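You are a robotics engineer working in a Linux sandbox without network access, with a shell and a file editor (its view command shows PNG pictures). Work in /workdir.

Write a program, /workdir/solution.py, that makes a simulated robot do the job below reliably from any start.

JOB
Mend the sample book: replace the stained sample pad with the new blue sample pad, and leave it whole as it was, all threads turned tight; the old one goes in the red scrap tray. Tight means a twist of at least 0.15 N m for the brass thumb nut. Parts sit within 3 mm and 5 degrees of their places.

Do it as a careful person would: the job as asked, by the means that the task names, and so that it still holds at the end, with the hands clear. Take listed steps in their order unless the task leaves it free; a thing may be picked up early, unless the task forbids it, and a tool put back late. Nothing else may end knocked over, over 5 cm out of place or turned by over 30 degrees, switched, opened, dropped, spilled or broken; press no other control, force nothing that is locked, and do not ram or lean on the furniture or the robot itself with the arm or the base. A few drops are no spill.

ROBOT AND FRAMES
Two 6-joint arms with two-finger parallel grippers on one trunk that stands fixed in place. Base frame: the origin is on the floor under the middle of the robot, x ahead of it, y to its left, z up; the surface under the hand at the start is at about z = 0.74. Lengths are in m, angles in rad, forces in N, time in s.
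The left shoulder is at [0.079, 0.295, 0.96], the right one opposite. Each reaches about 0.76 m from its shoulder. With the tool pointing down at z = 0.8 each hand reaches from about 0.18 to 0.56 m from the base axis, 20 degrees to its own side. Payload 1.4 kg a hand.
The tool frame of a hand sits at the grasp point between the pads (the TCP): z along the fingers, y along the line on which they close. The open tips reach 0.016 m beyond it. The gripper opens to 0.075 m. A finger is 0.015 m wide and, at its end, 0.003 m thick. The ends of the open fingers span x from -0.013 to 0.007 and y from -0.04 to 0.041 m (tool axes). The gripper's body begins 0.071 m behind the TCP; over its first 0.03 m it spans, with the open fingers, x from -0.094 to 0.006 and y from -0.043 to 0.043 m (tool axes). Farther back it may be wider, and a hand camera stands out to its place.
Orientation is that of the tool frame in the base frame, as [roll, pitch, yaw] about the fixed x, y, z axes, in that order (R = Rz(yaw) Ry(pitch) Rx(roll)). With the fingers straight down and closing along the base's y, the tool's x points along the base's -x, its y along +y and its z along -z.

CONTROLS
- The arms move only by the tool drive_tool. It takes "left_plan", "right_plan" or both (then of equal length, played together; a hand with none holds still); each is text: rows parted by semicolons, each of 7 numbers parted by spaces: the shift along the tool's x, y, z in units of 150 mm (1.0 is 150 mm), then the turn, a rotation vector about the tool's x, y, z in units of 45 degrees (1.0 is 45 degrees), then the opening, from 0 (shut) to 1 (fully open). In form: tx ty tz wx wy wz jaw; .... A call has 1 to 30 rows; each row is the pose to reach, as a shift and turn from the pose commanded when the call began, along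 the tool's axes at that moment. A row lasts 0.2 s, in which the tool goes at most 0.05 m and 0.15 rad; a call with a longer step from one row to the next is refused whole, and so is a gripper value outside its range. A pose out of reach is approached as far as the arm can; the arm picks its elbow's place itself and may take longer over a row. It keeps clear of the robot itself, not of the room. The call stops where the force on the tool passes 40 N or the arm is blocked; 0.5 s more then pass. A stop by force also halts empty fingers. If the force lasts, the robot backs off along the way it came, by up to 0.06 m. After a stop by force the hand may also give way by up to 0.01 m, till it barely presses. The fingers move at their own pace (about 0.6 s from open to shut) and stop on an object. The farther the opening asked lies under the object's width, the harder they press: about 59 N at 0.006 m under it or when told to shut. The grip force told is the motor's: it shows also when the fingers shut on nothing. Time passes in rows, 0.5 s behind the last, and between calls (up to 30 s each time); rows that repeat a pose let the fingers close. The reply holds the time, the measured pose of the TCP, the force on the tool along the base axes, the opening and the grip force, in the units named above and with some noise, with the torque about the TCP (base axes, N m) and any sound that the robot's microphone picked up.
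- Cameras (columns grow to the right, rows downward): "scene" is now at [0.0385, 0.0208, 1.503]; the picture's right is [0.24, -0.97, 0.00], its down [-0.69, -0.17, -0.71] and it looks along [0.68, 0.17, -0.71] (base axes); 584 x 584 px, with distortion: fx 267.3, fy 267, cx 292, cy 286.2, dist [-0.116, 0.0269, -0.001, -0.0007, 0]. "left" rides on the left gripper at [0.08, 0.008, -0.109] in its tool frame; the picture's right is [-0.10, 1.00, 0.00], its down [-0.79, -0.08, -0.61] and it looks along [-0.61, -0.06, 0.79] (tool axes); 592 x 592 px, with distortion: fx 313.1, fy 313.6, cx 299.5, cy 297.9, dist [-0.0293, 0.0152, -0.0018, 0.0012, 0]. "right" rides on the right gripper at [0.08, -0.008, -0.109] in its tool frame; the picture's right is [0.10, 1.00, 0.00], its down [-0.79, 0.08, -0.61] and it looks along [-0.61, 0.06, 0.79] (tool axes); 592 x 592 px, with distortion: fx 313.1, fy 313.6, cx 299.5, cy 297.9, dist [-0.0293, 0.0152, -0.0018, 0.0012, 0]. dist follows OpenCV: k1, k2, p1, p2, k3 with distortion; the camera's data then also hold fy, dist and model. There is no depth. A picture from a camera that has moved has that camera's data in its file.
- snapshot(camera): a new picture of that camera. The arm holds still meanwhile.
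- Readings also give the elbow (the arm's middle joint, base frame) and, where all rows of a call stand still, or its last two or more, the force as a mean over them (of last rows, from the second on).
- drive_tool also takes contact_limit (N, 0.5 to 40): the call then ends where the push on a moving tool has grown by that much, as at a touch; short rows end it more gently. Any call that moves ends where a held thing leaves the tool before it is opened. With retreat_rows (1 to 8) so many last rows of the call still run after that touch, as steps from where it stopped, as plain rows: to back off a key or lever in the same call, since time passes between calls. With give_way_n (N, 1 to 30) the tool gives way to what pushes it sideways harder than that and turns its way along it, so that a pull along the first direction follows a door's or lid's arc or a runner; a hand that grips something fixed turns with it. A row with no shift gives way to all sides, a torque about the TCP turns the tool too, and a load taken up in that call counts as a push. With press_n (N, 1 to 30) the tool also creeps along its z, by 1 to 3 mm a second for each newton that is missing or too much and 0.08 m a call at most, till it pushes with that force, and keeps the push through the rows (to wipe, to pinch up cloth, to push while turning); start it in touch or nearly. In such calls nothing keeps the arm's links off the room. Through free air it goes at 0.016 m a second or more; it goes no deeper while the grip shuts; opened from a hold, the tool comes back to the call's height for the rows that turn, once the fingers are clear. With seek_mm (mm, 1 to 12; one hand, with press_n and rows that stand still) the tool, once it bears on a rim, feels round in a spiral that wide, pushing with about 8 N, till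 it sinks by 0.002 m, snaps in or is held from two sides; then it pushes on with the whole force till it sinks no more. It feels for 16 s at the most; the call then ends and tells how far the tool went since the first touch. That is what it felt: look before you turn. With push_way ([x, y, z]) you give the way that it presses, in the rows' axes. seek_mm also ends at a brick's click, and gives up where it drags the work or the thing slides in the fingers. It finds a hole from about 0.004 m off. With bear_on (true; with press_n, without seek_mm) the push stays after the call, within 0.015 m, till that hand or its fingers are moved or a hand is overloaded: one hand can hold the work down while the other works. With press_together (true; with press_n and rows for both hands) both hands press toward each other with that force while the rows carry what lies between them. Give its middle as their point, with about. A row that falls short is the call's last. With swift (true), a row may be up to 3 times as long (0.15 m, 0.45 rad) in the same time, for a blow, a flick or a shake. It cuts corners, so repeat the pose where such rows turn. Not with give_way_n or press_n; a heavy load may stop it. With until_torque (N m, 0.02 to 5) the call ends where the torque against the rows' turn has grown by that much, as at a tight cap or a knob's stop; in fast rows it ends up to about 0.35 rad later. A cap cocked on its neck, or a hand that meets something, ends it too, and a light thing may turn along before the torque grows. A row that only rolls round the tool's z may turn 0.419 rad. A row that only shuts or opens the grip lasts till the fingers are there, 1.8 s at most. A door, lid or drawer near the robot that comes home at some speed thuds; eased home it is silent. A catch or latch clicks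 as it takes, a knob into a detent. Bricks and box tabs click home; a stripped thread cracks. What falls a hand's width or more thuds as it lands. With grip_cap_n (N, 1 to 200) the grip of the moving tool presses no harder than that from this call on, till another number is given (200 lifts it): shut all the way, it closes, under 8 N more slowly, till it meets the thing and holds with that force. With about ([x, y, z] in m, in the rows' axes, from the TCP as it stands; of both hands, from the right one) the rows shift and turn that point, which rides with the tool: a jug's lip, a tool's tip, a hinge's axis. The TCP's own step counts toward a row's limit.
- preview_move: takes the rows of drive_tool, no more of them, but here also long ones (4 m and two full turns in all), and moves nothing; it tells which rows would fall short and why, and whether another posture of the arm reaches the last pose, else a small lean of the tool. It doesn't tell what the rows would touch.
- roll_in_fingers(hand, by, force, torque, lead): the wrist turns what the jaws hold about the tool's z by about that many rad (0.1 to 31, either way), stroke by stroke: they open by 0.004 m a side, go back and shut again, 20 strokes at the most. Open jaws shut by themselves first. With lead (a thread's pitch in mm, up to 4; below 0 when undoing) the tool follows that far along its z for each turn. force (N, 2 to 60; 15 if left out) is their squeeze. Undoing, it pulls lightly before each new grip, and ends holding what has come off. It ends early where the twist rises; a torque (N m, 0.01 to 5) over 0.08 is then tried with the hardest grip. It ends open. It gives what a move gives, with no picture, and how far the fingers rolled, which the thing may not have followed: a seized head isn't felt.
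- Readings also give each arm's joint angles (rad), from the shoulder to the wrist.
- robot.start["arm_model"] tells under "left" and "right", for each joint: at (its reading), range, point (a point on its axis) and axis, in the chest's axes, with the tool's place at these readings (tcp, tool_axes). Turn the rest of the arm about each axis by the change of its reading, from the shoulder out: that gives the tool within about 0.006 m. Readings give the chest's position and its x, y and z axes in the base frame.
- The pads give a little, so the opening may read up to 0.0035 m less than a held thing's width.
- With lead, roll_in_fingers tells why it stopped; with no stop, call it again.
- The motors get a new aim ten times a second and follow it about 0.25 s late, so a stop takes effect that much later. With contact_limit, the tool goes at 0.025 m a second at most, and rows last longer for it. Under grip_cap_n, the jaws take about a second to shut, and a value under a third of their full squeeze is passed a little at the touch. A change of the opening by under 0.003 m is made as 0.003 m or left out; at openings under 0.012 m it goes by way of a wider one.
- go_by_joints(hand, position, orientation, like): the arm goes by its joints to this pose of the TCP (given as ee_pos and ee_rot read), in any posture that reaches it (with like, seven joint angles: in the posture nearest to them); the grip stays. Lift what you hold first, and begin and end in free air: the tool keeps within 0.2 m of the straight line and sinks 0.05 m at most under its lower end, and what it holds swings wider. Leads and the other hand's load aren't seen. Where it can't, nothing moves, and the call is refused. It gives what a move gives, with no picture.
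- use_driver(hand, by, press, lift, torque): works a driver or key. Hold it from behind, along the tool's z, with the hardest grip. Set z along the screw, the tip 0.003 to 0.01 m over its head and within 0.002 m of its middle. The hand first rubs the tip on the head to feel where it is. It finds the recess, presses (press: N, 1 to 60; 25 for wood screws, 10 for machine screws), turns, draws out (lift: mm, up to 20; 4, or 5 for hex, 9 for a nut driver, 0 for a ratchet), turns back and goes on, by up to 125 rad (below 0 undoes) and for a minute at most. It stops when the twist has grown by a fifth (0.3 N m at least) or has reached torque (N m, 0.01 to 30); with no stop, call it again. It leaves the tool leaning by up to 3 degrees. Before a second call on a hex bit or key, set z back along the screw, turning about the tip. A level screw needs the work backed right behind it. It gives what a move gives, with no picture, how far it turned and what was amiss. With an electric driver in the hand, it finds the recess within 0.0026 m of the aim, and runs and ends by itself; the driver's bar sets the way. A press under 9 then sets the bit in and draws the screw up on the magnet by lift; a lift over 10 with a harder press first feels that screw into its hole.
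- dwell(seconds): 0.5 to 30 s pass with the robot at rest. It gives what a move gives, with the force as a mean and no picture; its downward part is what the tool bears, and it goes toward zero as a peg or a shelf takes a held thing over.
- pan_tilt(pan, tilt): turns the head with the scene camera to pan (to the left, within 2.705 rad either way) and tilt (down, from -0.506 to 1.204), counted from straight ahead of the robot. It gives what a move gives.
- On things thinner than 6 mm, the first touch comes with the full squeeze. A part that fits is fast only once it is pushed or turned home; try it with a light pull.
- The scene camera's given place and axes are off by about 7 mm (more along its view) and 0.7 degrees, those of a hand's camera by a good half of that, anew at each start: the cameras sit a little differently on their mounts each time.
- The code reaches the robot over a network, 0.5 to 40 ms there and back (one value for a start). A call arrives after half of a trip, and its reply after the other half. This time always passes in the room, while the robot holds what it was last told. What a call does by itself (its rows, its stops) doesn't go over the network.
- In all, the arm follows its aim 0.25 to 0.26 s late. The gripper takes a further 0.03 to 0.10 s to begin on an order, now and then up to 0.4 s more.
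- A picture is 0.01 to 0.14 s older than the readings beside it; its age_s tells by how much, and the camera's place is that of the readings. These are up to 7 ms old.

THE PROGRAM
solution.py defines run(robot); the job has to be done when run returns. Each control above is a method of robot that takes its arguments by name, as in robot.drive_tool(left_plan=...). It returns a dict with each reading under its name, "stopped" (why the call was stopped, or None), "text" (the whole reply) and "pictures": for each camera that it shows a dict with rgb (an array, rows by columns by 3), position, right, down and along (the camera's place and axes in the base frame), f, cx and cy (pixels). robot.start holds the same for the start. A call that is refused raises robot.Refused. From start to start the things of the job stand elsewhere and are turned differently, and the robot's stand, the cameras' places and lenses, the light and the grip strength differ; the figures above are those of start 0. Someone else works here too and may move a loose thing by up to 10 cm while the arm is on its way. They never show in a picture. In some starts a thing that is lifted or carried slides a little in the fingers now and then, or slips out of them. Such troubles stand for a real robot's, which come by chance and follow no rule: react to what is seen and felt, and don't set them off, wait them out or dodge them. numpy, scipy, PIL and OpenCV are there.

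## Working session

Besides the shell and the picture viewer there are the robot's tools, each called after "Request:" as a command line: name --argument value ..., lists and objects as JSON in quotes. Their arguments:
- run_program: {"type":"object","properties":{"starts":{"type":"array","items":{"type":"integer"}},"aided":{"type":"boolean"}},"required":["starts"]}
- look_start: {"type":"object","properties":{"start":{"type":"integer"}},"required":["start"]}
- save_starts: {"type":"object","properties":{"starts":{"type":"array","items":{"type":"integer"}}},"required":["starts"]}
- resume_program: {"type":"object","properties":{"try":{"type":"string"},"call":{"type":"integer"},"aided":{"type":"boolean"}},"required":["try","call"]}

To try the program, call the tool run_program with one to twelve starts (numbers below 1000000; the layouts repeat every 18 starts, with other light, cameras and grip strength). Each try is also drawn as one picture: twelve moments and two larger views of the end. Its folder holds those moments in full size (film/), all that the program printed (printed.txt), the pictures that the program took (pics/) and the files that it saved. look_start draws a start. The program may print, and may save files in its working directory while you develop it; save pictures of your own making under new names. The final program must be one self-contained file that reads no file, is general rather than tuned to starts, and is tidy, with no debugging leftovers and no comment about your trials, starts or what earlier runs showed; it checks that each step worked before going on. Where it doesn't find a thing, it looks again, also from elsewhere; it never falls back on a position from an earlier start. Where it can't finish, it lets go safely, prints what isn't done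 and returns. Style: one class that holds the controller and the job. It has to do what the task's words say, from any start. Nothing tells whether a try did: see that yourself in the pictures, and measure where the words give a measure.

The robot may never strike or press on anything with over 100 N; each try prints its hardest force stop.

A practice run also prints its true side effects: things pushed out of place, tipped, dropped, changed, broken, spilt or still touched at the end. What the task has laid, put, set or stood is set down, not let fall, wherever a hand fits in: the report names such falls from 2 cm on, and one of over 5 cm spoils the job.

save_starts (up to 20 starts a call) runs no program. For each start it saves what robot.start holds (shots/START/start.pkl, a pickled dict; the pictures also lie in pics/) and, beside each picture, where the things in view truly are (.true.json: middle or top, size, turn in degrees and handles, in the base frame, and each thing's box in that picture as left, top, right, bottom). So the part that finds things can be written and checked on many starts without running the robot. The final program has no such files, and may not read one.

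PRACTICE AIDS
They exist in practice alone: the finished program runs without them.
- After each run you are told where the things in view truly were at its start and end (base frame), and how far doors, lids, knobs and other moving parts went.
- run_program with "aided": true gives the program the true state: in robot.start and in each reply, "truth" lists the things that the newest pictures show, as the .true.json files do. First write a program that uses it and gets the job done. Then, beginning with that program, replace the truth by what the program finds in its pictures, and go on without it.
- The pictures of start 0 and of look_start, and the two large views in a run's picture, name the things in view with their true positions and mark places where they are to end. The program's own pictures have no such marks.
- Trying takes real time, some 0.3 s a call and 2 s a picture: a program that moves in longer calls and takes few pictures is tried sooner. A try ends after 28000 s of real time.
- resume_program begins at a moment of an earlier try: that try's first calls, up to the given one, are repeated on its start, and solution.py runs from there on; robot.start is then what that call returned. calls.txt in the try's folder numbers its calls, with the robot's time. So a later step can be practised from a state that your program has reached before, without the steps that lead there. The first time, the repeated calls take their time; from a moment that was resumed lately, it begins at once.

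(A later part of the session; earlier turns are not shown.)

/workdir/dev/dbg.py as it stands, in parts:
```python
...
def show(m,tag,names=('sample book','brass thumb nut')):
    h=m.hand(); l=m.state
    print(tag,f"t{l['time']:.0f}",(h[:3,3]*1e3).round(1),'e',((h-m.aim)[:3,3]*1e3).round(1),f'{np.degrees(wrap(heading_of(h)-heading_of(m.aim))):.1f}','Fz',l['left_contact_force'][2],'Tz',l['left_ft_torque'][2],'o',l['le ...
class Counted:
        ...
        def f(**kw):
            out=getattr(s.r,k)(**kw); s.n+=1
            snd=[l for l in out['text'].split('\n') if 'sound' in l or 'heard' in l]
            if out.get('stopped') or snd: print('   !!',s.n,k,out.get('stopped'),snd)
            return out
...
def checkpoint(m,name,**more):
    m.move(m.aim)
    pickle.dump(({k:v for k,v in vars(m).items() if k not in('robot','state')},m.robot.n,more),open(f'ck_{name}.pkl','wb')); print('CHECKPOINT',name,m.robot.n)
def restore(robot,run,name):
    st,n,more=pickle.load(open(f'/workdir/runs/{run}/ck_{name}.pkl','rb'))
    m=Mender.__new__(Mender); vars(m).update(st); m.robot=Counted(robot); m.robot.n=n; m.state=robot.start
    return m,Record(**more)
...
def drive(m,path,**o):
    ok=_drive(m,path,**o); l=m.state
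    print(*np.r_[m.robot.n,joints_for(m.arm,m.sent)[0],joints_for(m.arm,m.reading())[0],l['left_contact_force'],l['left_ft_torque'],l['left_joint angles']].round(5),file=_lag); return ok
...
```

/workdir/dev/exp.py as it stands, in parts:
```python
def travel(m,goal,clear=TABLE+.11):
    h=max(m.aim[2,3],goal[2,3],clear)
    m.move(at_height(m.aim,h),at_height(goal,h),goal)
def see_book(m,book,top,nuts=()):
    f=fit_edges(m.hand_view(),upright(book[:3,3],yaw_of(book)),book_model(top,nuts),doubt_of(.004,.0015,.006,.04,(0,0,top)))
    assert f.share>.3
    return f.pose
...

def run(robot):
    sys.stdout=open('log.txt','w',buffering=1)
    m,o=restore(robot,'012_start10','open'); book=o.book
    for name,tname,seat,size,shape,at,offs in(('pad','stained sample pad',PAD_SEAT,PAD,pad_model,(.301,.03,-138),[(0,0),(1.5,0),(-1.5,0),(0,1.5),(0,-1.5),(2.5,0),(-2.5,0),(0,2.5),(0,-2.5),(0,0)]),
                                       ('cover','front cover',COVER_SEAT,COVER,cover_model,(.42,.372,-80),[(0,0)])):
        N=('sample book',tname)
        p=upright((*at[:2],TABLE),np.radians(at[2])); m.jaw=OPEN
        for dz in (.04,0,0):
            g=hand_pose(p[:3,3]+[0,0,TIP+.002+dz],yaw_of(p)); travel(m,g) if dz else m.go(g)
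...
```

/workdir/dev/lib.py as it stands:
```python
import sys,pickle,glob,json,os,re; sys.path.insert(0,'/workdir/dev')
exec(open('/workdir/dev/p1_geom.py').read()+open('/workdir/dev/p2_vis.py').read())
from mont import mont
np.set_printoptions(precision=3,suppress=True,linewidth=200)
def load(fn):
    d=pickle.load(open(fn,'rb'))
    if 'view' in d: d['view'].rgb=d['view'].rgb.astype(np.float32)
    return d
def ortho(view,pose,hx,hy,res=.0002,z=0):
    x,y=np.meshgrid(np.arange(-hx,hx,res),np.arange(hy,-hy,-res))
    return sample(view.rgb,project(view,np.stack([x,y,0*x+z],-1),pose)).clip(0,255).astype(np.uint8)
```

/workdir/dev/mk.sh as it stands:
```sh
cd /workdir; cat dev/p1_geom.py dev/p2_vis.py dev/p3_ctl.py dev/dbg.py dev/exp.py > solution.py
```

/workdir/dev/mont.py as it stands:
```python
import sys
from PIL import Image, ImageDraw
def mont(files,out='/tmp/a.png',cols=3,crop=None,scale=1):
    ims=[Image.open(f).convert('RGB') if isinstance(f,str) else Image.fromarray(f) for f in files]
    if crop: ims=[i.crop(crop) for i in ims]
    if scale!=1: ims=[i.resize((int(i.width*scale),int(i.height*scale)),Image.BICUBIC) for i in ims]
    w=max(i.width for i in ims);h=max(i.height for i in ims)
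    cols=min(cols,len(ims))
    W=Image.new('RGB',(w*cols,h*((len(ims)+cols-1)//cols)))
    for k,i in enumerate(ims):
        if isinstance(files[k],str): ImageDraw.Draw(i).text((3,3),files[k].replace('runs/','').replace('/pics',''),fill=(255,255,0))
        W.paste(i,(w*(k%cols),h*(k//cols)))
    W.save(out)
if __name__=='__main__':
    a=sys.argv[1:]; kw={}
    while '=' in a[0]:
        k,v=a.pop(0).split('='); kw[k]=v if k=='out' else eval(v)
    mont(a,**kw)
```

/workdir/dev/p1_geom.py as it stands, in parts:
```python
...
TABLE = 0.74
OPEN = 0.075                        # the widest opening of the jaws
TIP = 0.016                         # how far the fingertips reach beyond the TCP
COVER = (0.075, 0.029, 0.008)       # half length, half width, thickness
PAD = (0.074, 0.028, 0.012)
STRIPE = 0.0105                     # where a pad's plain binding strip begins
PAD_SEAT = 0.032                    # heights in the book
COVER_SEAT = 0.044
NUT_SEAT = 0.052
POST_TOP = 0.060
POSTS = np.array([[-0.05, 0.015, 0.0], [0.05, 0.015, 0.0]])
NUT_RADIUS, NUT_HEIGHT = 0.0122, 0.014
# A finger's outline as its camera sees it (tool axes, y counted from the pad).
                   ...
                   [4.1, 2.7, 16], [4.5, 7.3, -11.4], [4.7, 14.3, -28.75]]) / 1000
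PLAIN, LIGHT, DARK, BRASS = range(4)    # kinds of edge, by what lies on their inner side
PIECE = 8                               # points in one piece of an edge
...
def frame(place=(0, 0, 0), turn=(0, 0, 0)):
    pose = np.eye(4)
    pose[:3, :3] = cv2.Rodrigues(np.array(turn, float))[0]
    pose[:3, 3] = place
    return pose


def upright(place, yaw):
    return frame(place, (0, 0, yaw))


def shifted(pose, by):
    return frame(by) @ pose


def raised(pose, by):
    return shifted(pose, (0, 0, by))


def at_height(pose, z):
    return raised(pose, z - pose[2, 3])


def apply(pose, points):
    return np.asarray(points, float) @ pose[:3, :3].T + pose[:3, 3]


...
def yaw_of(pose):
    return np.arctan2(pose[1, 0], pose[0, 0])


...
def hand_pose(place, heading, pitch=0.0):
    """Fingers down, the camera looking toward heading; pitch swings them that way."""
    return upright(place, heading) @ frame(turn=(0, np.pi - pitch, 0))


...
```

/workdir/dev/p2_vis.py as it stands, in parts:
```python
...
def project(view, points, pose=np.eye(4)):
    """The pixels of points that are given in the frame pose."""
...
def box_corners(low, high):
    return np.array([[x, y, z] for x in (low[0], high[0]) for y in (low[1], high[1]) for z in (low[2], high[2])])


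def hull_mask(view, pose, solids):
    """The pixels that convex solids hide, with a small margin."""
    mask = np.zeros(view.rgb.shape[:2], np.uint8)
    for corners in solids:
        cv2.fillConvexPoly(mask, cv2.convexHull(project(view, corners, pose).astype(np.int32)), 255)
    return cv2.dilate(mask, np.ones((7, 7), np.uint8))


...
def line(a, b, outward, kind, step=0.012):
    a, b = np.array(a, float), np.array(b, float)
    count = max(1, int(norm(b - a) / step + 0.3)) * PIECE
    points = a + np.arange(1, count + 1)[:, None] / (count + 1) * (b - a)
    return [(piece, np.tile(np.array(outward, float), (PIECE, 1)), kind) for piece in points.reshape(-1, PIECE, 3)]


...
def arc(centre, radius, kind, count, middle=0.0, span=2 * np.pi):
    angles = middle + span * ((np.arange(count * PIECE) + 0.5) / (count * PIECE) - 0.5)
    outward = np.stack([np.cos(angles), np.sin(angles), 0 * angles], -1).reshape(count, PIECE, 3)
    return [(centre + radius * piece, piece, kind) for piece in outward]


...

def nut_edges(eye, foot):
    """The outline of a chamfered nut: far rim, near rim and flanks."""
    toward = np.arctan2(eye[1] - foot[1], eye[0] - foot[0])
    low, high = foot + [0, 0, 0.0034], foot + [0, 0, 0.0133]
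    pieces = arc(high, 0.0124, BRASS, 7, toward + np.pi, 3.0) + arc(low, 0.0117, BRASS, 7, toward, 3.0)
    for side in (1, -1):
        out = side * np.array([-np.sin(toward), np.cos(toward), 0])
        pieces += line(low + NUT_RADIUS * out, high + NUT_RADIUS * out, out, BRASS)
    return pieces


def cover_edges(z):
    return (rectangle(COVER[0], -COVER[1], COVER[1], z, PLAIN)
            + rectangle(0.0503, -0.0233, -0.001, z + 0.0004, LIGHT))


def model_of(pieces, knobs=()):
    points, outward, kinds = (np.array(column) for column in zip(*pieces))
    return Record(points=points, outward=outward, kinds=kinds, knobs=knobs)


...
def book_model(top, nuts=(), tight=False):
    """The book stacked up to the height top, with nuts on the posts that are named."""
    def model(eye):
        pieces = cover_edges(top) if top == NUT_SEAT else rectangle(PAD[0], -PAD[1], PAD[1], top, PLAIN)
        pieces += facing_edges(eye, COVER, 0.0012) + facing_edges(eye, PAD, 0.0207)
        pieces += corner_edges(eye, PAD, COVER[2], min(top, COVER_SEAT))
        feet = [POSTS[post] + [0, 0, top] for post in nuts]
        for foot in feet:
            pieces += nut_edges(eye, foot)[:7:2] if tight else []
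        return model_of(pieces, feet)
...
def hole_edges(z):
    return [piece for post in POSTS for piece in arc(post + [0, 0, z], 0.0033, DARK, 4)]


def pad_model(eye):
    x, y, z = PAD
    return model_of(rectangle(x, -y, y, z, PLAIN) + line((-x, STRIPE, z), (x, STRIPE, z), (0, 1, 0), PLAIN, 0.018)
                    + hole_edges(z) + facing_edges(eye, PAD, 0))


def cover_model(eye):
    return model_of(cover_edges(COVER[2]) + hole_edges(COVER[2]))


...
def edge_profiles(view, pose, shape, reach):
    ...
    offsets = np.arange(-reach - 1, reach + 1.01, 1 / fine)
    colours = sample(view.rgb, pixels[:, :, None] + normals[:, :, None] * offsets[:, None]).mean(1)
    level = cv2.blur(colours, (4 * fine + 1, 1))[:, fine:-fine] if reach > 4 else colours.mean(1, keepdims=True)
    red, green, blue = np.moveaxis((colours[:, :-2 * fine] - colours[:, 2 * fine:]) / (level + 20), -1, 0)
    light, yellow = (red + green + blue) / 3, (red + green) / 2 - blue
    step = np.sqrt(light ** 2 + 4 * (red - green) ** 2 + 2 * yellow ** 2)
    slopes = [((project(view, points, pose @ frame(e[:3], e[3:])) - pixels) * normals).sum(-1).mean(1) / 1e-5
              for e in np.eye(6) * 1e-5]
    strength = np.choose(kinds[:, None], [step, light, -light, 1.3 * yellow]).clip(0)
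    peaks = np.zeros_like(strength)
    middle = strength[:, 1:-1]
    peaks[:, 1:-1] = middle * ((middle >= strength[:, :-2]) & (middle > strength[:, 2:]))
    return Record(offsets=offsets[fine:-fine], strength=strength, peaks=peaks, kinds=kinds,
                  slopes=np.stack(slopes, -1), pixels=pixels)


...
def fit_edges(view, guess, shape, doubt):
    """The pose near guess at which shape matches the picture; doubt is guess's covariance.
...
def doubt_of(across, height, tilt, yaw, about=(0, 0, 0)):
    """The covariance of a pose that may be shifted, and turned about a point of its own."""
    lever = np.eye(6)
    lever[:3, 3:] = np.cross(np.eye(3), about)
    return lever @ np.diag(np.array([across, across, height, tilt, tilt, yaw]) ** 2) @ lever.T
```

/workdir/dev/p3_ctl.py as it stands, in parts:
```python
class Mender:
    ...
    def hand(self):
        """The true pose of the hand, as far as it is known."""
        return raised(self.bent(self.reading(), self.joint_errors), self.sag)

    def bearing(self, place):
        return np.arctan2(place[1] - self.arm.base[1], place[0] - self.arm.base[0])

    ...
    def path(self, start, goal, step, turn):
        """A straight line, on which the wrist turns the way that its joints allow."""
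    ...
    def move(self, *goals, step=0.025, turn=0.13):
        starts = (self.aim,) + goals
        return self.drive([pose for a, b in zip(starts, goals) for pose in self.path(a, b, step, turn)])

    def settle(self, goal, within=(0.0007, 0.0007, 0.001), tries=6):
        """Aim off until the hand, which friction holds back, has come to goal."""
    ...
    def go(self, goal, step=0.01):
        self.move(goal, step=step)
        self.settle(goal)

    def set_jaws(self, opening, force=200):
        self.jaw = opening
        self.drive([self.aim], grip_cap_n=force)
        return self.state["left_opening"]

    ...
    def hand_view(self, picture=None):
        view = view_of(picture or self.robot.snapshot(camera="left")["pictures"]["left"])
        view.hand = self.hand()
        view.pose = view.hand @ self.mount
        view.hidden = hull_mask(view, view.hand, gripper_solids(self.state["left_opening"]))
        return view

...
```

View /tmp/a.png

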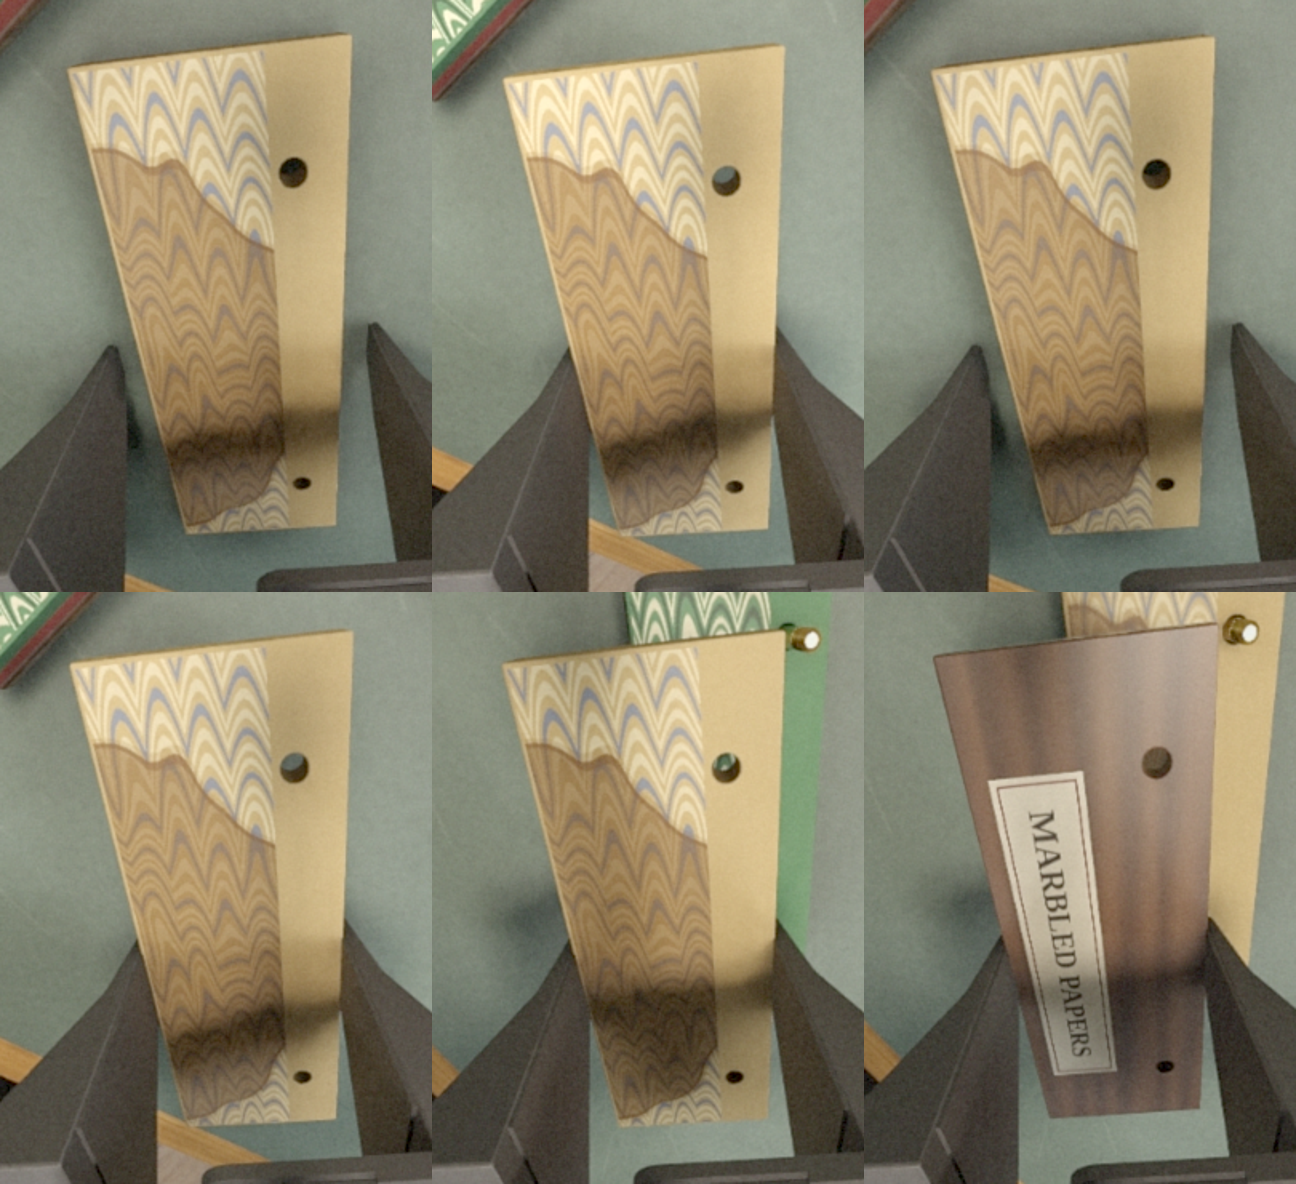

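```bash
cd /workdir && sed -i 's/\[-0.05, 0.015, 0.0\], \[0.05, 0.015, 0.0\]/[-0.05, 0.016, 0.0], [0.05, 0.016, 0.0]/; s/STRIPE = 0.0105 /STRIPE = 0.011  /' dev/p1_geom.py && python dev/t7.py; cat > dev/t10.py <<'EOF'
from lib import *
ims=[]
def crop(v,T,S=8,h=34):
    c=project(v,np.array([0,0,.007]),T).round().astype(int)
    im=cv2.resize(v.rgb[c[1]-h:c[1]+h,c[0]-h:c[0]+h],None,fx=S/2,fy=S/2,interpolation=cv2.INTER_CUBIC); im=(255*(im.clip(0,255)/255)**.55).astype(np.uint8)
    for r,z in((.0121,.0015),(.0121,.0125),(.0106,.014)):
        a=np.linspace(0,6.283,40); uv=(project(v,np.c_[r*np.cos(a),r*np.sin(a),0*a+z],T)-c+h+.5)*S/2-.5
        for p in uv.round().astype(int).clip(0,h*S-1): im[p[1],p[0]]=(0,255,255)
    return im
for r,ns in(('012',(8,10,11,12,37,38,39)),):
  for n in ns:
    d=load(f'runs/{r}_start10/fit{n:03d}.pkl')
    ims.append(crop(d['view'],d['pose']@frame(POSTS[1 if n<30 else 0]+[0,0,NUT_SEAT])))
for n in('up1_12','up0_25','held1','table1_0','table1_1','table0_0','table0_1','held0'):
    d=load(f'runs/012_start10/v_{n}.pkl'); v=d['view']; t=min([t for t in d['truth'] if 'nut' in t['name']],key=lambda t:norm(t['centre']-v.hand[:3,3]))
    ims.append(crop(v,frame(np.array(t['centre'])-[0.001,0,.007])))
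mont(ims,cols=5)
EOF
python dev/t10.py
```

```text
far 1312 r, dz [11.97  1.06] mad 0.23631974484101193 strength [0.17 0.28 0.4 ]
near 1481 r, dz [12.4   1.65] mad 0.2836448613662945 strength [0.12 0.19 0.35]
inner 1525 r, dz [11.97  0.26] mad 0.4136452935305499 strength [0.3  0.63 1.17]
```

View /tmp/a.png

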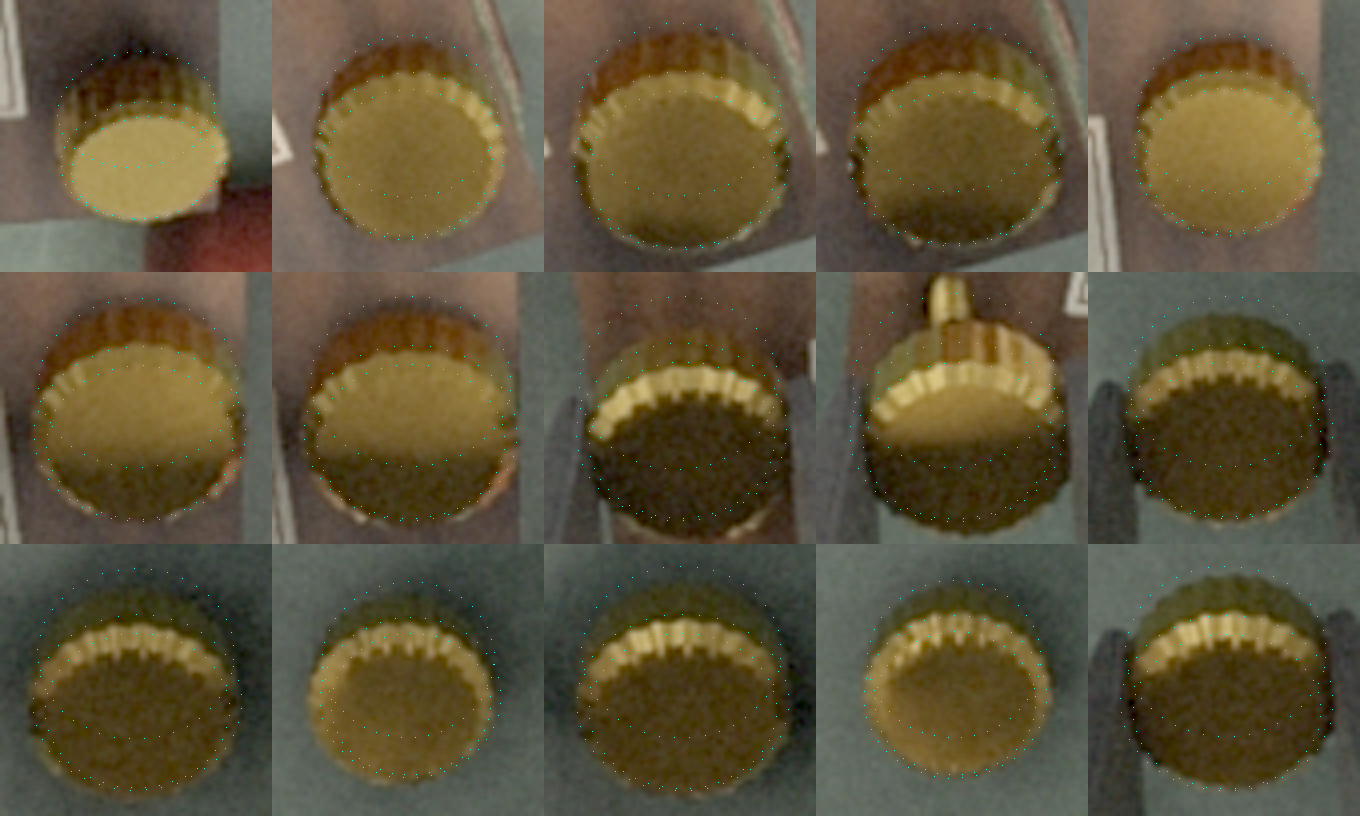

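```bash
cd /workdir && python - <<'EOF'
s=open('dev/p2_vis.py').read()
a=s.index('def nut_edges'); b=s.index('def cover_edges')
s=s[:a]+'''def nut_edges(eye, foot):
    """A nut's bright chamfer, its far and near rims and its flanks."""
    toward = np.arctan2(eye[1] - foot[1], eye[0] - foot[0])
    low, high = foot + [0, 0, 0.0032], foot + [0, 0, 0.0122]
    pieces = (arc(high, NUT_RADIUS, LIGHT, 6, toward, 2.2) + arc(low, NUT_RADIUS, YELLOW, 5, toward, 3.0)
              + arc(high + [0, 0, 0.0007], NUT_RADIUS, YELLOW, 7, toward + np.pi, 3.0))
    for side in (1, -1):
        out = side * np.array([-np.sin(toward), np.cos(toward), 0])
        pieces += line(low + NUT_RADIUS * out, high + NUT_RADIUS * out, out, YELLOW)
    return pieces


'''+s[b:]
s=s.replace("nut_edges(eye, foot)[:7:2] if tight else []","nut_edges(eye, foot)[11:18:2] if tight else []")
s=s.replace("BRASS","YELLOW").replace("[step, light, -light, 1.3 * yellow]","[step, light, -light, 1.3 * yellow, -1.3 * yellow]")
a=s.index('def pad_model'); b=s.index('def cover_model')
s=s[:a]+'''def pad_model(hue):
    """A pad: its outline, which shows by its hue, the edge of its binding strip and its holes."""
    def model(eye):
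        x, y, z = PAD
        pieces = hole_edges(z) + line((-x, STRIPE, z), (x, STRIPE, z), (0, 1, 0), PLAIN, 0.018)
        for side in (1, -1):
            end, flank = (0 if side * eye[0] > x else z), (0 if side * eye[1] > y else z)
            pieces += line((side * x, -y, end), (side * x, y, end), (side, 0, 0), hue, 0.008)
            pieces += line((-x, side * y, flank), (x, side * y, flank), (0, side, 0), hue)
        return model_of(pieces)
    return model


'''+s[b:]
s=s.replace("0.0033, DARK, 4)","0.0033, DARK, 5)")
open('dev/p2_vis.py','w').write(s)
s=open('dev/p1_geom.py').read()
s=s.replace("PLAIN, LIGHT, DARK, BRASS = range(4)    #","PLAIN, LIGHT, DARK, YELLOW, BLUE = range(5)     #").replace("0.0122, 0.014","0.0121, 0.014")
open('dev/p1_geom.py','w').write(s)
s=open('dev/exp.py').read()
s=s[:s.index('def run(')]+'''
def sink(m,held,floor,tname,size):
    """lower; circle when stuck"""
    r=.001
    for k in range(40):
        z=(m.hand()@held)[2,3]; lag=(m.hand()-m.aim)[2,3]
        t=min([t for t in m.state['truth'] if t['name']==tname],key=lambda t:norm(t['centre']-m.hand()[:3,3]))
        print(f"[{t['centre'][2]*1e3-740-size*500:.0f}/{z*1e3-740:.1f} t{t['tilt']} l{lag*1e3:.1f}]",end=' ')
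        if lag<.0045: m.move(raised(m.aim,lag-.006),step=.0015); continue
        if z<floor+.0015 or r>.0046: break
        print(f'o{r*1e3:.0f}',end=' '); c=m.aim
        m.drive([shifted(c,(r*np.cos(a),r*np.sin(a),0)) for a in np.arange(11)*np.pi/5]+[c]); r+=.001
        if (m.hand()@held)[2,3]<z-.002: r=.001
    print()
def run(robot):
    sys.stdout=open('log.txt','w',buffering=1)
    m,o=restore(robot,'012_start10','open'); book=o.book
    for name,tname,seat,size,shape,at,offs in(('pad','stained sample pad',PAD_SEAT,PAD,pad_model(YELLOW),(.301,.03,-138),[(0,0),(2,0),(-2,0),(0,2),(0,-2),(0,0)]),
                                       ('cover','front cover',COVER_SEAT,COVER,cover_model,(.42,.372,-80),[(2,0),(0,2),(0,0)])):
        N=('sample book',tname)
        p=upright((*at[:2],TABLE),np.radians(at[2])); m.jaw=OPEN
        for dz in (.04,0,0):
            g=hand_pose(p[:3,3]+[0,0,TIP+.002+dz],yaw_of(p)); travel(m,g) if dz else m.go(g)
            p=fit_edges(m.hand_view(),p,shape,doubt_of(.004,.0015,.006,.04)).pose
        m.set_jaws(0,200); held=inv(m.hand())@p; m.move(raised(g,.04))
        for i,off in enumerate(offs):
            over=upright(book[:3,3]+[0,0,POST_TOP+.014],yaw_of(book))
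            g=over@frame((.02,-.025,0))@inv(held); m.move(at_height(m.aim,g[2,3]),step=.004); travel(m,g,0)
            v=m.hand_view(); held=inv(m.hand())@fit_edges(v,m.hand()@held,shape,np.diag(np.array([.002,.001,.001,.003,.04,.01])**2)).pose
            v.hidden|=hull_mask(v,v.hand@held,[box_corners((-size[0],-size[1],0),size)])
            book=fit_edges(v,upright((*book[:2,3],TABLE),yaw_of(book)),book_model(seat),doubt_of(.003,.0005,.004,.03,(0,0,seat))).pose
            over=upright(book[:3,3]+[0,0,POST_TOP+.003],yaw_of(book))@frame((off[0]/1e3,off[1]/1e3,0))
            g=over@inv(held); m.move(raised(g,.008),g,step=.008); m.settle(g,(.0005,.0005,.003)); show(m,f'over {off}',N)
            sink(m,held,TABLE+seat,tname,size[2]); show(m,'down',N)
        m.move(raised(m.hand(),-.002)); m.set_jaws(OPEN); m.move(raised(g,.02)); book=see_book(m,book,seat+size[2] if name=='pad' else NUT_SEAT)
    checkpoint(m,'covered',book=book,spots=o.spots)
    p=frame(o.spots[0]); m.jaw=.045
    for dz in (.03,0,0):
        g=hand_pose(p[:3,3]+[0,0,TIP+.003+dz],0)@frame((.003,0,0)); travel(m,g) if dz else m.go(g)
        p=fit_edges(m.hand_view(),at_height(p,TABLE),nut_model,doubt_of(.004,.0003,.002,.001)).pose
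    m.set_jaws(0,30); p=fit_edges(m.hand_view(),at_height(p,TABLE),nut_model,doubt_of(.002,.0003,.002,.001)).pose; held=inv(m.hand())@p; print('held',held[:3,3]*1e3)
    for off in [(0,0),(1,0),(-1,0),(0,1),(0,-1),(2,0),(-2,0),(0,2),(0,-2),(0,0)]:
        post=apply(book,POSTS[1]+[0,0,POST_TOP]); az=m.bearing(post)
        g=hand_pose(post+[0,0,.012],az+1.7)@frame(-held[:3,3]); m.move(at_height(m.aim,g[2,3]),step=.004); travel(m,g,0)
        v=m.hand_view(); f=fit_edges(v,m.hand()@held,nut_model,doubt_of(.002,.0003,.002,.001)); held=inv(m.hand())@f.pose; print('held',held[:3,3]*1e3)
        v.hidden|=hull_mask(v,v.hand@held,[box_corners((-.012,-.012,0),(.012,.012,.014))])
        book=fit_edges(v,upright((*book[:2,3],TABLE),yaw_of(book)),book_model(NUT_SEAT),doubt_of(.003,.001,.004,.03,(0,0,seat))).pose
        post=apply(book,POSTS[1]+[off[0]/1e3,off[1]/1e3,POST_TOP])
        g=hand_pose(post+[0,0,.003],az+1.7)@frame(-held[:3,3]); m.move(g,step=.004); m.settle(g,(.0005,.0005,.003)); show(m,f'over {off}')
        sink(m,held,TABLE+POST_TOP-.004,'brass thumb nut',.014); show(m,'down')
    checkpoint(m,'nut_on',book=book,spots=o.spots,held=held)
'''
open('dev/exp.py','w').write(s)
EOF
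sh dev/mk.sh
```

```text
(no output)
```

Request:
resume_program --try "012_start10" --call 431 --aided true

```text
start 10: the program ran to its end; ended at 1038 s after 289 calls; force stops 0; side effects: sample nut is still touched; picture: runs/015_start10/film.png
truly, at the start (base frame, m): sample book middle [0.421, 0.186, 0.77], turned -100.0 degrees; red sample pad middle [0.421, 0.186, 0.754], turned -100.0 degrees; green sample pad middle [0.421, 0.186, 0.766], turned -100.0 degrees; blue sample pad middle [0.588, 0.508, 0.758], turned -109.0 degrees; front cover middle [0.421, 0.186, 0.788], turned -100.0 degrees; brass thumb nut middle [0.446, 0.232, 0.799], turned -100.0 degrees; brass thumb nut middle [0.428, 0.134, 0.799], turned -100.0 degrees; stained sample pad middle [0.421, 0.186, 0.778], turned -100.0 degrees; scrap tray top [0.481, -0.068, 0.744], turned -100.0 degrees; red scrap tray middle [0.481, -0.068, 0.755], turned -100.0 degrees; spare pad board middle [0.569, 0.51, 0.746], turned -92.0 degrees
truly, at the end (base frame, m): sample book middle [0.363, 0.184, 0.77], turned -107.0 degrees; red sample pad middle [0.362, 0.185, 0.754], turned -107.0 degrees; green sample pad middle [0.362, 0.185, 0.766], turned -107.0 degrees; front cover middle [0.363, 0.184, 0.788], turned -107.0 degrees; brass thumb nut middle [0.3, 0.321, 0.747], turned 158.0 degrees; brass thumb nut middle [0.364, 0.132, 0.804], turned -101.0 degrees; stained sample pad middle [0.363, 0.185, 0.778], turned -107.0 degrees; scrap tray top [0.481, -0.068, 0.744], turned -100.0 degrees; red scrap tray middle [0.481, -0.068, 0.755], turned -100.0 degrees; sample book leaflet middle [0.779, 0.123, 0.873], turned -104.0 degrees; spare pad board middle [0.569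, 0.51, 0.746], turned -92.0 degrees
```

```bash
cd /workdir && head -4 runs/015*/log.txt; cut -c1-420 runs/015*/log.txt | grep -v "fit0.*\(book\|pad\|cover\)" | sed 's/ t[0-9][0-9][0-9].*sampl/ sampl/; s/| brass .300, 321, 747. 158 0//; s/ moved.*//'
```

```text
    fit001 pad share 0.61 n 34 at [301.3  31.7 743.4] -138.1 moved [-1.4 -1.1  3.4] [-0.1  0.  -0.1]
    fit002 pad share 0.64 n 29 at [301.   31.9 743.4] -137.9 moved [ 0.1 -0.3 -0. ] [-0.2 -0.1  0.2]
    fit003 pad share 0.65 n 30 at [300.9  31.9 743.7] -137.9 moved [ 0.1 -0.1  0.2] [-0.2 -0.   0. ]
    fit004 pad share 0.66 n 24 at [331.1 173.  808.4] -107.8 moved [ 0.8  0.1 -0.4] [ 0.  -0.3 -0. ]
over (0, 0) sampl [361, 183, 770] -108 0 | stain [362, 183, 808] -108 1
[62/62.2 t1 l-1.9] [56/55.8 t1 l-0.4] [50/49.9 t1 l0.1] [49/48.8 t1 l4.9] o1 [49/48.6 t1 l4.7] o2 [49/48.8 t1 l4.9] o3 [49/48.9 t1 l5.0] o4 [49/48.9 t1 l5.0] 
down sampl [362, 183, 770] -108 0 | stain [363, 183, 795] -108 1
over (2, 0) sampl [362, 183, 770] -108 0 | stain [362, 180, 809] -108 1
[63/63.4 t1 l-1.6] [60/59.9 t1 l2.4] [60/59.5 t1 l5.6] o1 [60/59.5 t1 l5.6] o2 [60/59.6 t1 l5.7] o3 [60/59.8 t1 l5.9] o4 [60/59.9 t1 l6.0] 
down sampl [363, 183, 770] -108 0 | stain [363, 180, 806] -108 1
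over (-2, 0) sampl [363, 183, 770] -108 0 | stain [363, 184, 811] -108 1
[65/64.9 t1 l1.6] [60/60.4 t1 l1.6] [55/55.4 t1 l1.0] [50/50.4 t1 l1.0] [49/48.9 t1 l4.5] o1 [49/48.8 t1 l4.4] [49/48.6 t1 l5.8] o2 [49/48.9 t1 l6.1] o3 [49/49.0 t1 l6.2] o4 [49/49.1 t1 l6.3] 
down sampl [363, 183, 770] -107 0 | stain [364, 184, 795] -108 1
over (0, 2) sampl [363, 183, 770] -108 0 | stain [365, 182, 809] -108 1
[63/63.2 t1 l0.2] [60/60.0 t1 l2.8] [60/59.9 t1 l5.9] o1 [60/59.7 t1 l5.7] o2 [60/59.6 t1 l5.6] o3 [60/59.7 t1 l5.7] o4 [60/59.7 t1 l5.7] 
down sampl [364, 183, 770] -107 0 | stain [367, 182, 806] -108 1
over (0, -2) sampl [364, 183, 770] -107 0 | stain [362, 183, 808] -108 1
[62/62.1 t1 l-1.7] [56/56.1 t1 l0.0] [51/51.6 t1 l1.5] [49/48.9 t1 l3.3] [49/48.8 t1 l5.9] o1 [49/48.7 t1 l5.8] o2 [49/48.7 t1 l5.8] o3 [49/48.9 t1 l6.0] o4 [48/48.3 t1 l5.4] 
down sampl [364, 183, 770] -107 0 | stain [365, 182, 794] -108 1
over (0, 0) sampl [364, 183, 770] -108 0 | stain [364, 184, 809] -108 1
[63/63.3 t1 l1.0] [58/57.9 t1 l0.7] [53/52.6 t1 l0.7] [49/49.1 t1 l2.4] [49/48.9 t1 l5.8] o1 [49/49.0 t1 l5.9] o2 [49/48.9 t1 l5.8] o3 [41/41.6 t1 l-1.5] [36/36.2 t1 l0.6] [33/32.7 t1 l2.6] [32/32.5 t1 l5.8] 
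down sampl [364, 183, 770] -108 0 | stain [364, 184, 778] -108 1
over (2, 0) sampl [364, 183, 770] -108 0 | front [363, 180, 806] -108 0
[62/62.0 t0 l-1.0] [60/59.9 t0 l3.8] [60/59.7 t0 l5.8] o1 [60/59.8 t0 l5.9] o2 [60/59.7 t0 l5.8] o3 [60/59.9 t0 l6.0] o4 [60/59.8 t0 l5.9] 
down sampl [365, 183, 770] -107 0 | front [365, 180, 804] -108 0
over (0, 2) sampl [365, 183, 770] -107 0 | front [366, 182, 806] -108 0
[62/62.2 t0 l0.4] [57/56.6 t0 l0.5] [51/51.0 t0 l0.4] [49/48.6 t0 l3.5] [49/48.4 t0 l5.8] o1 [48/47.9 t1 l5.3] o2 [48/47.7 t1 l5.1] o3 [47/47.3 t2 l4.7] o4 [47/46.9 t2 l4.3] [47/46.6 t2 l5.7] 
down sampl [366, 184, 770] -108 0 | front [366, 184, 791] -108 2
over (0, 0) sampl [366, 184, 770] -108 0 | front [365, 184, 806] -108 0
[62/62.4 t0 l0.4] [60/59.5 t0 l3.1] [58/58.5 t1 l5.0] o1 [53/53.3 t0 l-0.1] [49/49.3 t0 l2.0] [48/48.2 t1 l4.9] o1 [48/48.1 t1 l4.8] o2 [48/47.4 t2 l4.1] [47/47.2 t2 l5.8] o3 [47/46.7 t2 l5.2] o4 [46/45.9 t2 l4.4] [45/45.2 t1 l5.3] 
down sampl [366, 184, 770] -108 0 | front [367, 184, 789] -108 1
CHECKPOINT covered 591
    fit027 nut share 0.63 n 13 at [302.2 390.4 739.9] -0.0
    fit028 nut share 0.67 n 13 at [302.7 389.7 739.9] -0.0
    fit029 nut share 0.61 n 12 at [302.8 390.2 739.9] -0.0
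    fit030 nut share 0.77 n 8 at [303.6 389.  739.9] -0.0
held [-3.5993  0.0041 18.7484]
    fit031 nut share 0.48 n 5 at [363.5 130.6 810.3] 68.7
held [-3.5636 -0.1423 18.7625]
over (0, 0) sampl [366, 184, 770] -108 0  | brass [366, 130, 810] -107 1
[63/62.2 t1 l-0.7] [58/57.1 t1 l0.9] [57/56.1 t1 l5.0] 
down sampl [367, 184, 770] -108 1  | brass [367, 131, 804] -107 1
    fit033 nut share 0.52 n 5 at [370.6 134.8 810.6] 68.9
held [-3.9507 -0.1919 18.7767]
over (1, 0) sampl [367, 183, 770] -107 0  | brass [367, 130, 811] -106 2
[64/63.6 t2 l1.3] [60/59.8 t2 l2.2] [60/59.2 t2 l5.3] o1 [60/59.4 t2 l5.5] o2 [60/59.4 t2 l5.5] o3 [60/59.3 t2 l5.4] o4 [60/59.5 t2 l5.6] 
down sampl [367, 183, 770] -107 0  | brass [367, 129, 807] -106 2
    fit035 nut share 0.52 n 5 at [365.9 134.  809. ] 69.0
held [-3.9868 -0.0177 18.7886]
over (-1, 0) sampl [367, 183, 770] -107 0  | brass [366, 132, 809] -106 2
[62/62.0 t2 l-0.1] [60/59.3 t2 l3.3] [60/59.2 t2 l5.9] o1 [60/59.3 t2 l6.0] o2 [60/59.3 t2 l6.0] o3 [59/58.7 t3 l5.5] o4 [57/56.2 t0 l2.9] [57/55.9 t0 l5.7] 
down sampl [367, 183, 770] -107 0  | brass [368, 131, 804] -103 0
    fit037 nut share 0.49 n 5 at [365.3 134.8 809.5] 69.0
held [-3.0555 -0.1363 18.842 ]
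over (0, 1) sampl [365, 184, 770] -108 0  | brass [365, 132, 813] -103 0
[66/65.6 t0 l2.4] [63/61.8 t0 l2.1] [59/58.3 t0 l2.6] [57/55.7 t0 l3.3] [57/55.8 t0 l6.1] 
down sampl [365, 184, 770] -108 0  | brass [365, 132, 804] -103 0
    fit039 nut share 0.55 n 5 at [365.1 135.6 808. ] 69.1
held [-3.1538  0.0771 18.8976]
over (0, -1) sampl [364, 185, 770] -108 0  | brass [363, 133, 812] -103 1
[65/63.7 t1 l1.2] [60/59.1 t1 l1.5] [59/58.5 t1 l5.3] o1 [57/55.9 t0 l2.8] [57/55.6 t0 l5.7] 
down sampl [364, 184, 770] -108 0  | brass [363, 132, 804] -102 0
    fit041 nut share 0.48 n 5 at [362.7 136.6 808.1] 69.1
held [-3.1091 -0.0649 18.9325]
over (2, 0) sampl [363, 185, 770] -108 0  | brass [363, 132, 812] -102 0
[65/63.5 t0 l0.6] [60/58.7 t0 l1.1] [57/55.8 t0 l3.2] [57/55.7 t0 l5.8] 
down sampl [363, 184, 770] -108 0  | brass [363, 132, 804] -102 0
    fit043 nut share 0.52 n 5 at [361.9 137.  809.1] 69.1
held [-3.1248 -0.0713 18.9594]
over (-2, 0) sampl [361, 184, 770] -108 0  | brass [362, 134, 811] -102 1
[64/62.6 t1 l1.2] [60/58.9 t1 l2.3] [60/58.9 t1 l6.0] o1 [60/58.9 t1 l6.0] o2 [60/58.8 t1 l6.0] o3 [60/58.9 t1 l6.1] o4 [60/59.0 t1 l6.2] 
down sampl [362, 184, 770] -108 0  | brass [363, 134, 807] -102 1
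    fit045 nut share 0.53 n 5 at [359.9 136.2 809.2] 69.0
held [-3.1126 -0.045  19.0125]
over (0, 2) sampl [361, 184, 770] -108 0  | brass [364, 130, 811] -102 1
[64/62.9 t1 l1.0] [60/59.1 t1 l2.2] [60/59.0 t1 l5.9] o1 [60/59.1 t1 l6.0] o2 [60/59.0 t1 l5.9] o3 [60/59.0 t1 l5.9] o4 [60/59.3 t1 l6.2] 
down sampl [362, 184, 770] -108 0  | brass [366, 129, 807] -102 1
    fit047 nut share 0.53 n 5 at [362.4 133.1 809.7] 69.0
held [-3.0764 -0.1378 19.0431]
over (0, -2) sampl [362, 184, 770] -108 0  | brass [359, 131, 810] -102 1
[63/62.1 t1 l0.8] [60/59.0 t1 l3.0] [60/59.0 t1 l6.0] o1 [60/59.0 t1 l6.0] o2 [60/58.8 t1 l5.8] o3 [60/58.9 t1 l5.9] o4 [60/58.9 t1 l5.9] 
down sampl [362, 184, 770] -108 0  | brass [361, 130, 807] -102 1
    fit049 nut share 0.48 n 5 at [362.1 133.5 808.8] 68.7
held [-3.1548 -0.0778 19.1012]
over (0, 0) sampl [362, 184, 770] -108 0  | brass [362, 130, 810] -102 1
[63/62.6 t1 l-0.7] [60/58.9 t1 l2.3] [60/58.9 t1 l6.0] o1 [60/59.0 t1 l6.1] o2 [60/58.9 t1 l6.0] o3 [60/58.7 t1 l5.8] o4 [57/55.7 t0 l2.7] [57/55.4 t0 l5.7] 
down sampl [363, 184, 770] -107 0  | brass [364, 132, 804] -101 0
CHECKPOINT nut_on 720
```

```bash
cd /workdir && python - <<'EOF'
s=open('dev/exp.py').read()
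a=s.index('def sink'); b=s.index('def run(')
s=s[:a]+'''def sink(m,held,floor,tname,size):
    c=m.aim; n=0; stuck=0; z=(m.hand()@held)[2,3]; pivot=(c@held)[:3,3]; h0=m.hand()
    for k in range(30):
        r=min(.002+.0007*stuck,.005); top=m.hand()[2,3]; path=[]
        for j in range(22):
            n+=1; a=r*np.sin(n*.55)
            path.append(at_height(shifted(upright(pivot,.015*np.sin(n*.37))@frame(-pivot)@c,(a*np.cos(n*.13),a*np.sin(n*.13),0)),top-.001-(.002 if stuck else .004)*j/21))
        m.drive(path); z,was=(m.hand()@held)[2,3],z
        stuck=stuck+1 if was-z<.001 else 0
        t=min([t for t in m.state['truth'] if t['name']==tname],key=lambda t:norm(t['centre']-m.hand()[:3,3]))
        print(f"{z*1e3-740:.1f}"+(f"t{t['tilt']}" if t['tilt']>1 else ''),end=' ')
        if z<floor+.0015: break
    print()
'''+s[b:]
open('dev/exp.py','w').write(s)
EOF
sh dev/mk.sh
```

```text
(no output)
```

Request:
resume_program --try "012_start10" --call 431 --aided true

```text
start 10: the program ran to its end; ended at 1554 s after 317 calls; force stops 0; side effects: sample nut is still touched; picture: runs/016_start10/film.png
truly, at the start (base frame, m): sample book middle [0.421, 0.186, 0.77], turned -100.0 degrees; red sample pad middle [0.421, 0.186, 0.754], turned -100.0 degrees; green sample pad middle [0.421, 0.186, 0.766], turned -100.0 degrees; blue sample pad middle [0.588, 0.508, 0.758], turned -109.0 degrees; front cover middle [0.421, 0.186, 0.788], turned -100.0 degrees; brass thumb nut middle [0.446, 0.232, 0.799], turned -100.0 degrees; brass thumb nut middle [0.428, 0.134, 0.799], turned -100.0 degrees; stained sample pad middle [0.421, 0.186, 0.778], turned -100.0 degrees; scrap tray top [0.481, -0.068, 0.744], turned -100.0 degrees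; red scrap tray middle [0.481, -0.068, 0.755], turned -100.0 degrees; spare pad board middle [0.569, 0.51, 0.746], turned -92.0 degrees
truly, at the end (base frame, m): sample book middle [0.351, 0.186, 0.77], turned -112.0 degrees; red sample pad middle [0.351, 0.186, 0.754], turned -112.0 degrees; green sample pad middle [0.351, 0.186, 0.766], turned -112.0 degrees; front cover middle [0.351, 0.187, 0.788], turned -112.0 degrees; brass thumb nut middle [0.3, 0.321, 0.747], turned 158.0 degrees; brass thumb nut middle [0.347, 0.134, 0.804], turned -102.0 degrees; stained sample pad middle [0.351, 0.187, 0.778], turned -112.0 degrees; scrap tray top [0.481, -0.068, 0.744], turned -100.0 degrees; red scrap tray middle [0.481, -0.068, 0.755], turned -100.0 degrees; sample book leaflet middle [0.779, 0.123, 0.873], turned -104.0 degrees
```

```bash
cd /workdir && cut -c1-420 runs/016*/log.txt | grep -v "fit0\|^held" | sed 's/ t[0-9][0-9][0-9].*sampl/ sampl/; s/| brass .300, 321, 747. 158 0//; s/ moved.*//'
```

```text
over (0, 0) sampl [361, 183, 770] -108 0 | stain [361, 182, 808] -108 0
57.1 50.4 44.7 39.1 33.8 32.6 
down sampl [362, 184, 770] -108 0 | stain [363, 184, 778] -108 0
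over (2, 0) sampl [362, 184, 770] -108 0 | stain [361, 182, 808] -108 0
56.3 49.8 43.7 37.0 32.7 
down sampl [362, 184, 770] -108 0 | stain [362, 184, 778] -108 0
over (-2, 0) sampl [362, 184, 770] -108 0 | stain [362, 184, 808] -108 0
59.1 51.5 48.7 48.9 45.1 39.2 33.6 32.2 
down sampl [363, 185, 770] -108 0 | stain [363, 185, 778] -108 0
over (0, 2) sampl [363, 185, 770] -108 0 | stain [365, 183, 809] -108 1
59.4 52.7 48.7 48.8 48.9 49.2 48.8 43.4 38.4 32.5 
down sampl [365, 186, 770] -108 0 | stain [364, 186, 778] -108 1
over (0, -2) sampl [364, 186, 770] -108 0 | stain [362, 185, 809] -109 1
57.4 50.4 43.9 38.1 32.6 
down sampl [364, 186, 770] -109 0 | stain [364, 186, 778] -108 0
over (0, 0) sampl [364, 186, 770] -109 0 | stain [364, 185, 809] -109 1
55.9 49.0 48.9 44.8 38.8 32.9 
down sampl [363, 186, 770] -109 0 | stain [363, 187, 778] -109 1
over (2, 0) sampl [363, 186, 770] -109 0 | front [361, 185, 809] -109 0
60.1 54.8 49.7 44.5 
down sampl [363, 186, 770] -109 0 | front [362, 186, 789] -109 0
over (0, 2) sampl [363, 186, 770] -109 0 | front [364, 186, 807] -109 0
59.0 52.6 48.7 48.2 45.2 
down sampl [363, 186, 770] -109 0 | front [363, 186, 789] -109 0
over (0, 0) sampl [363, 186, 770] -109 0 | front [362, 186, 806] -109 0
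56.8 50.7 45.7 43.8 
down sampl [363, 187, 770] -109 0 | front [364, 187, 788] -109 0
CHECKPOINT covered 570
over (0, 0) sampl [363, 187, 770] -109 0  | brass [364, 133, 811] -107 0
59.5 55.9 
down sampl [363, 186, 770] -109 0  | brass [362, 134, 804] -107 0
over (1, 0) sampl [362, 187, 770] -110 0  | brass [359, 134, 811] -106 1
59.6 59.2 59.1 59.4 59.4 59.4 56.1 
down sampl [362, 187, 770] -110 0  | brass [360, 134, 804] -106 0
over (-1, 0) sampl [361, 187, 770] -110 0  | brass [360, 134, 811] -106 1
59.2 58.9 55.9 
down sampl [361, 188, 770] -111 0  | brass [358, 135, 804] -106 0
over (0, 1) sampl [360, 187, 770] -110 0  | brass [359, 134, 810] -105 0
59.4 59.2 59.1 59.2 59.0 59.4 59.5 59.1 56.0 
down sampl [360, 187, 770] -111 0  | brass [358, 134, 804] -106 0
over (0, -1) sampl [361, 187, 770] -110 0  | brass [358, 135, 812] -105 2
59.3 59.1t2 59.2t2 56.5 
down sampl [360, 188, 770] -110 1  | brass [358, 135, 804] -104 1
over (2, 0) sampl [357, 189, 770] -112 0  | brass [353, 135, 813] -105 1
60.4 59.0 58.9 58.7 58.9 59.0 58.8 58.8 59.3 59.1 59.1 56.2 
down sampl [357, 189, 770] -112 1  | brass [353, 137, 804] -103 1
over (-2, 0) sampl [351, 190, 770] -113 0  | brass [347, 140, 810] -103 2
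58.9t2 59.0t2 58.9t2 58.9t2 58.6t2 58.8t2 58.7t2 58.7t2 59.0t2 58.8t3 58.7t2 58.9t2 59.0t3 59.1t2 58.7t2 58.7t2 58.6t3 59.0t2 58.8t2 58.9t2 58.7t3 58.7t2 58.9t3 58.7t2 58.7t2 58.7t2 58.9t2 58.7t2 58.8t2 58.6t2 
down sampl [351, 188, 770] -113 0  | brass [352, 142, 807] -104 2
over (0, 2) sampl [351, 188, 770] -113 0  | brass [348, 135, 811] -103 2
59.1t2 58.9t2 58.9t2 58.8t2 58.6t2 58.9 58.9t2 59.2t2 59.2t2 59.0t2 58.7t2 59.2t2 59.1t2 59.0t2 58.6t2 59.0t2 58.8t2 59.0 58.8t2 59.0t2 58.9t2 59.0t2 59.1t2 58.9 59.5t2 58.8t2 59.1 58.9 58.9 59.1 
down sampl [351, 186, 770] -112 0  | brass [351, 134, 807] -103 1
over (0, -2) sampl [351, 186, 770] -112 0  | brass [345, 134, 809] -103 1
59.1 58.6 58.6 58.6 56.9 
down sampl [351, 186, 770] -112 0  | brass [347, 134, 805] -102 1
over (0, 0) sampl [351, 186, 770] -112 0  | brass [347, 134, 813] -103 1
58.8 55.5 
down sampl [351, 186, 770] -112 0  | brass [347, 134, 804] -102 0
CHECKPOINT nut_on 748
```

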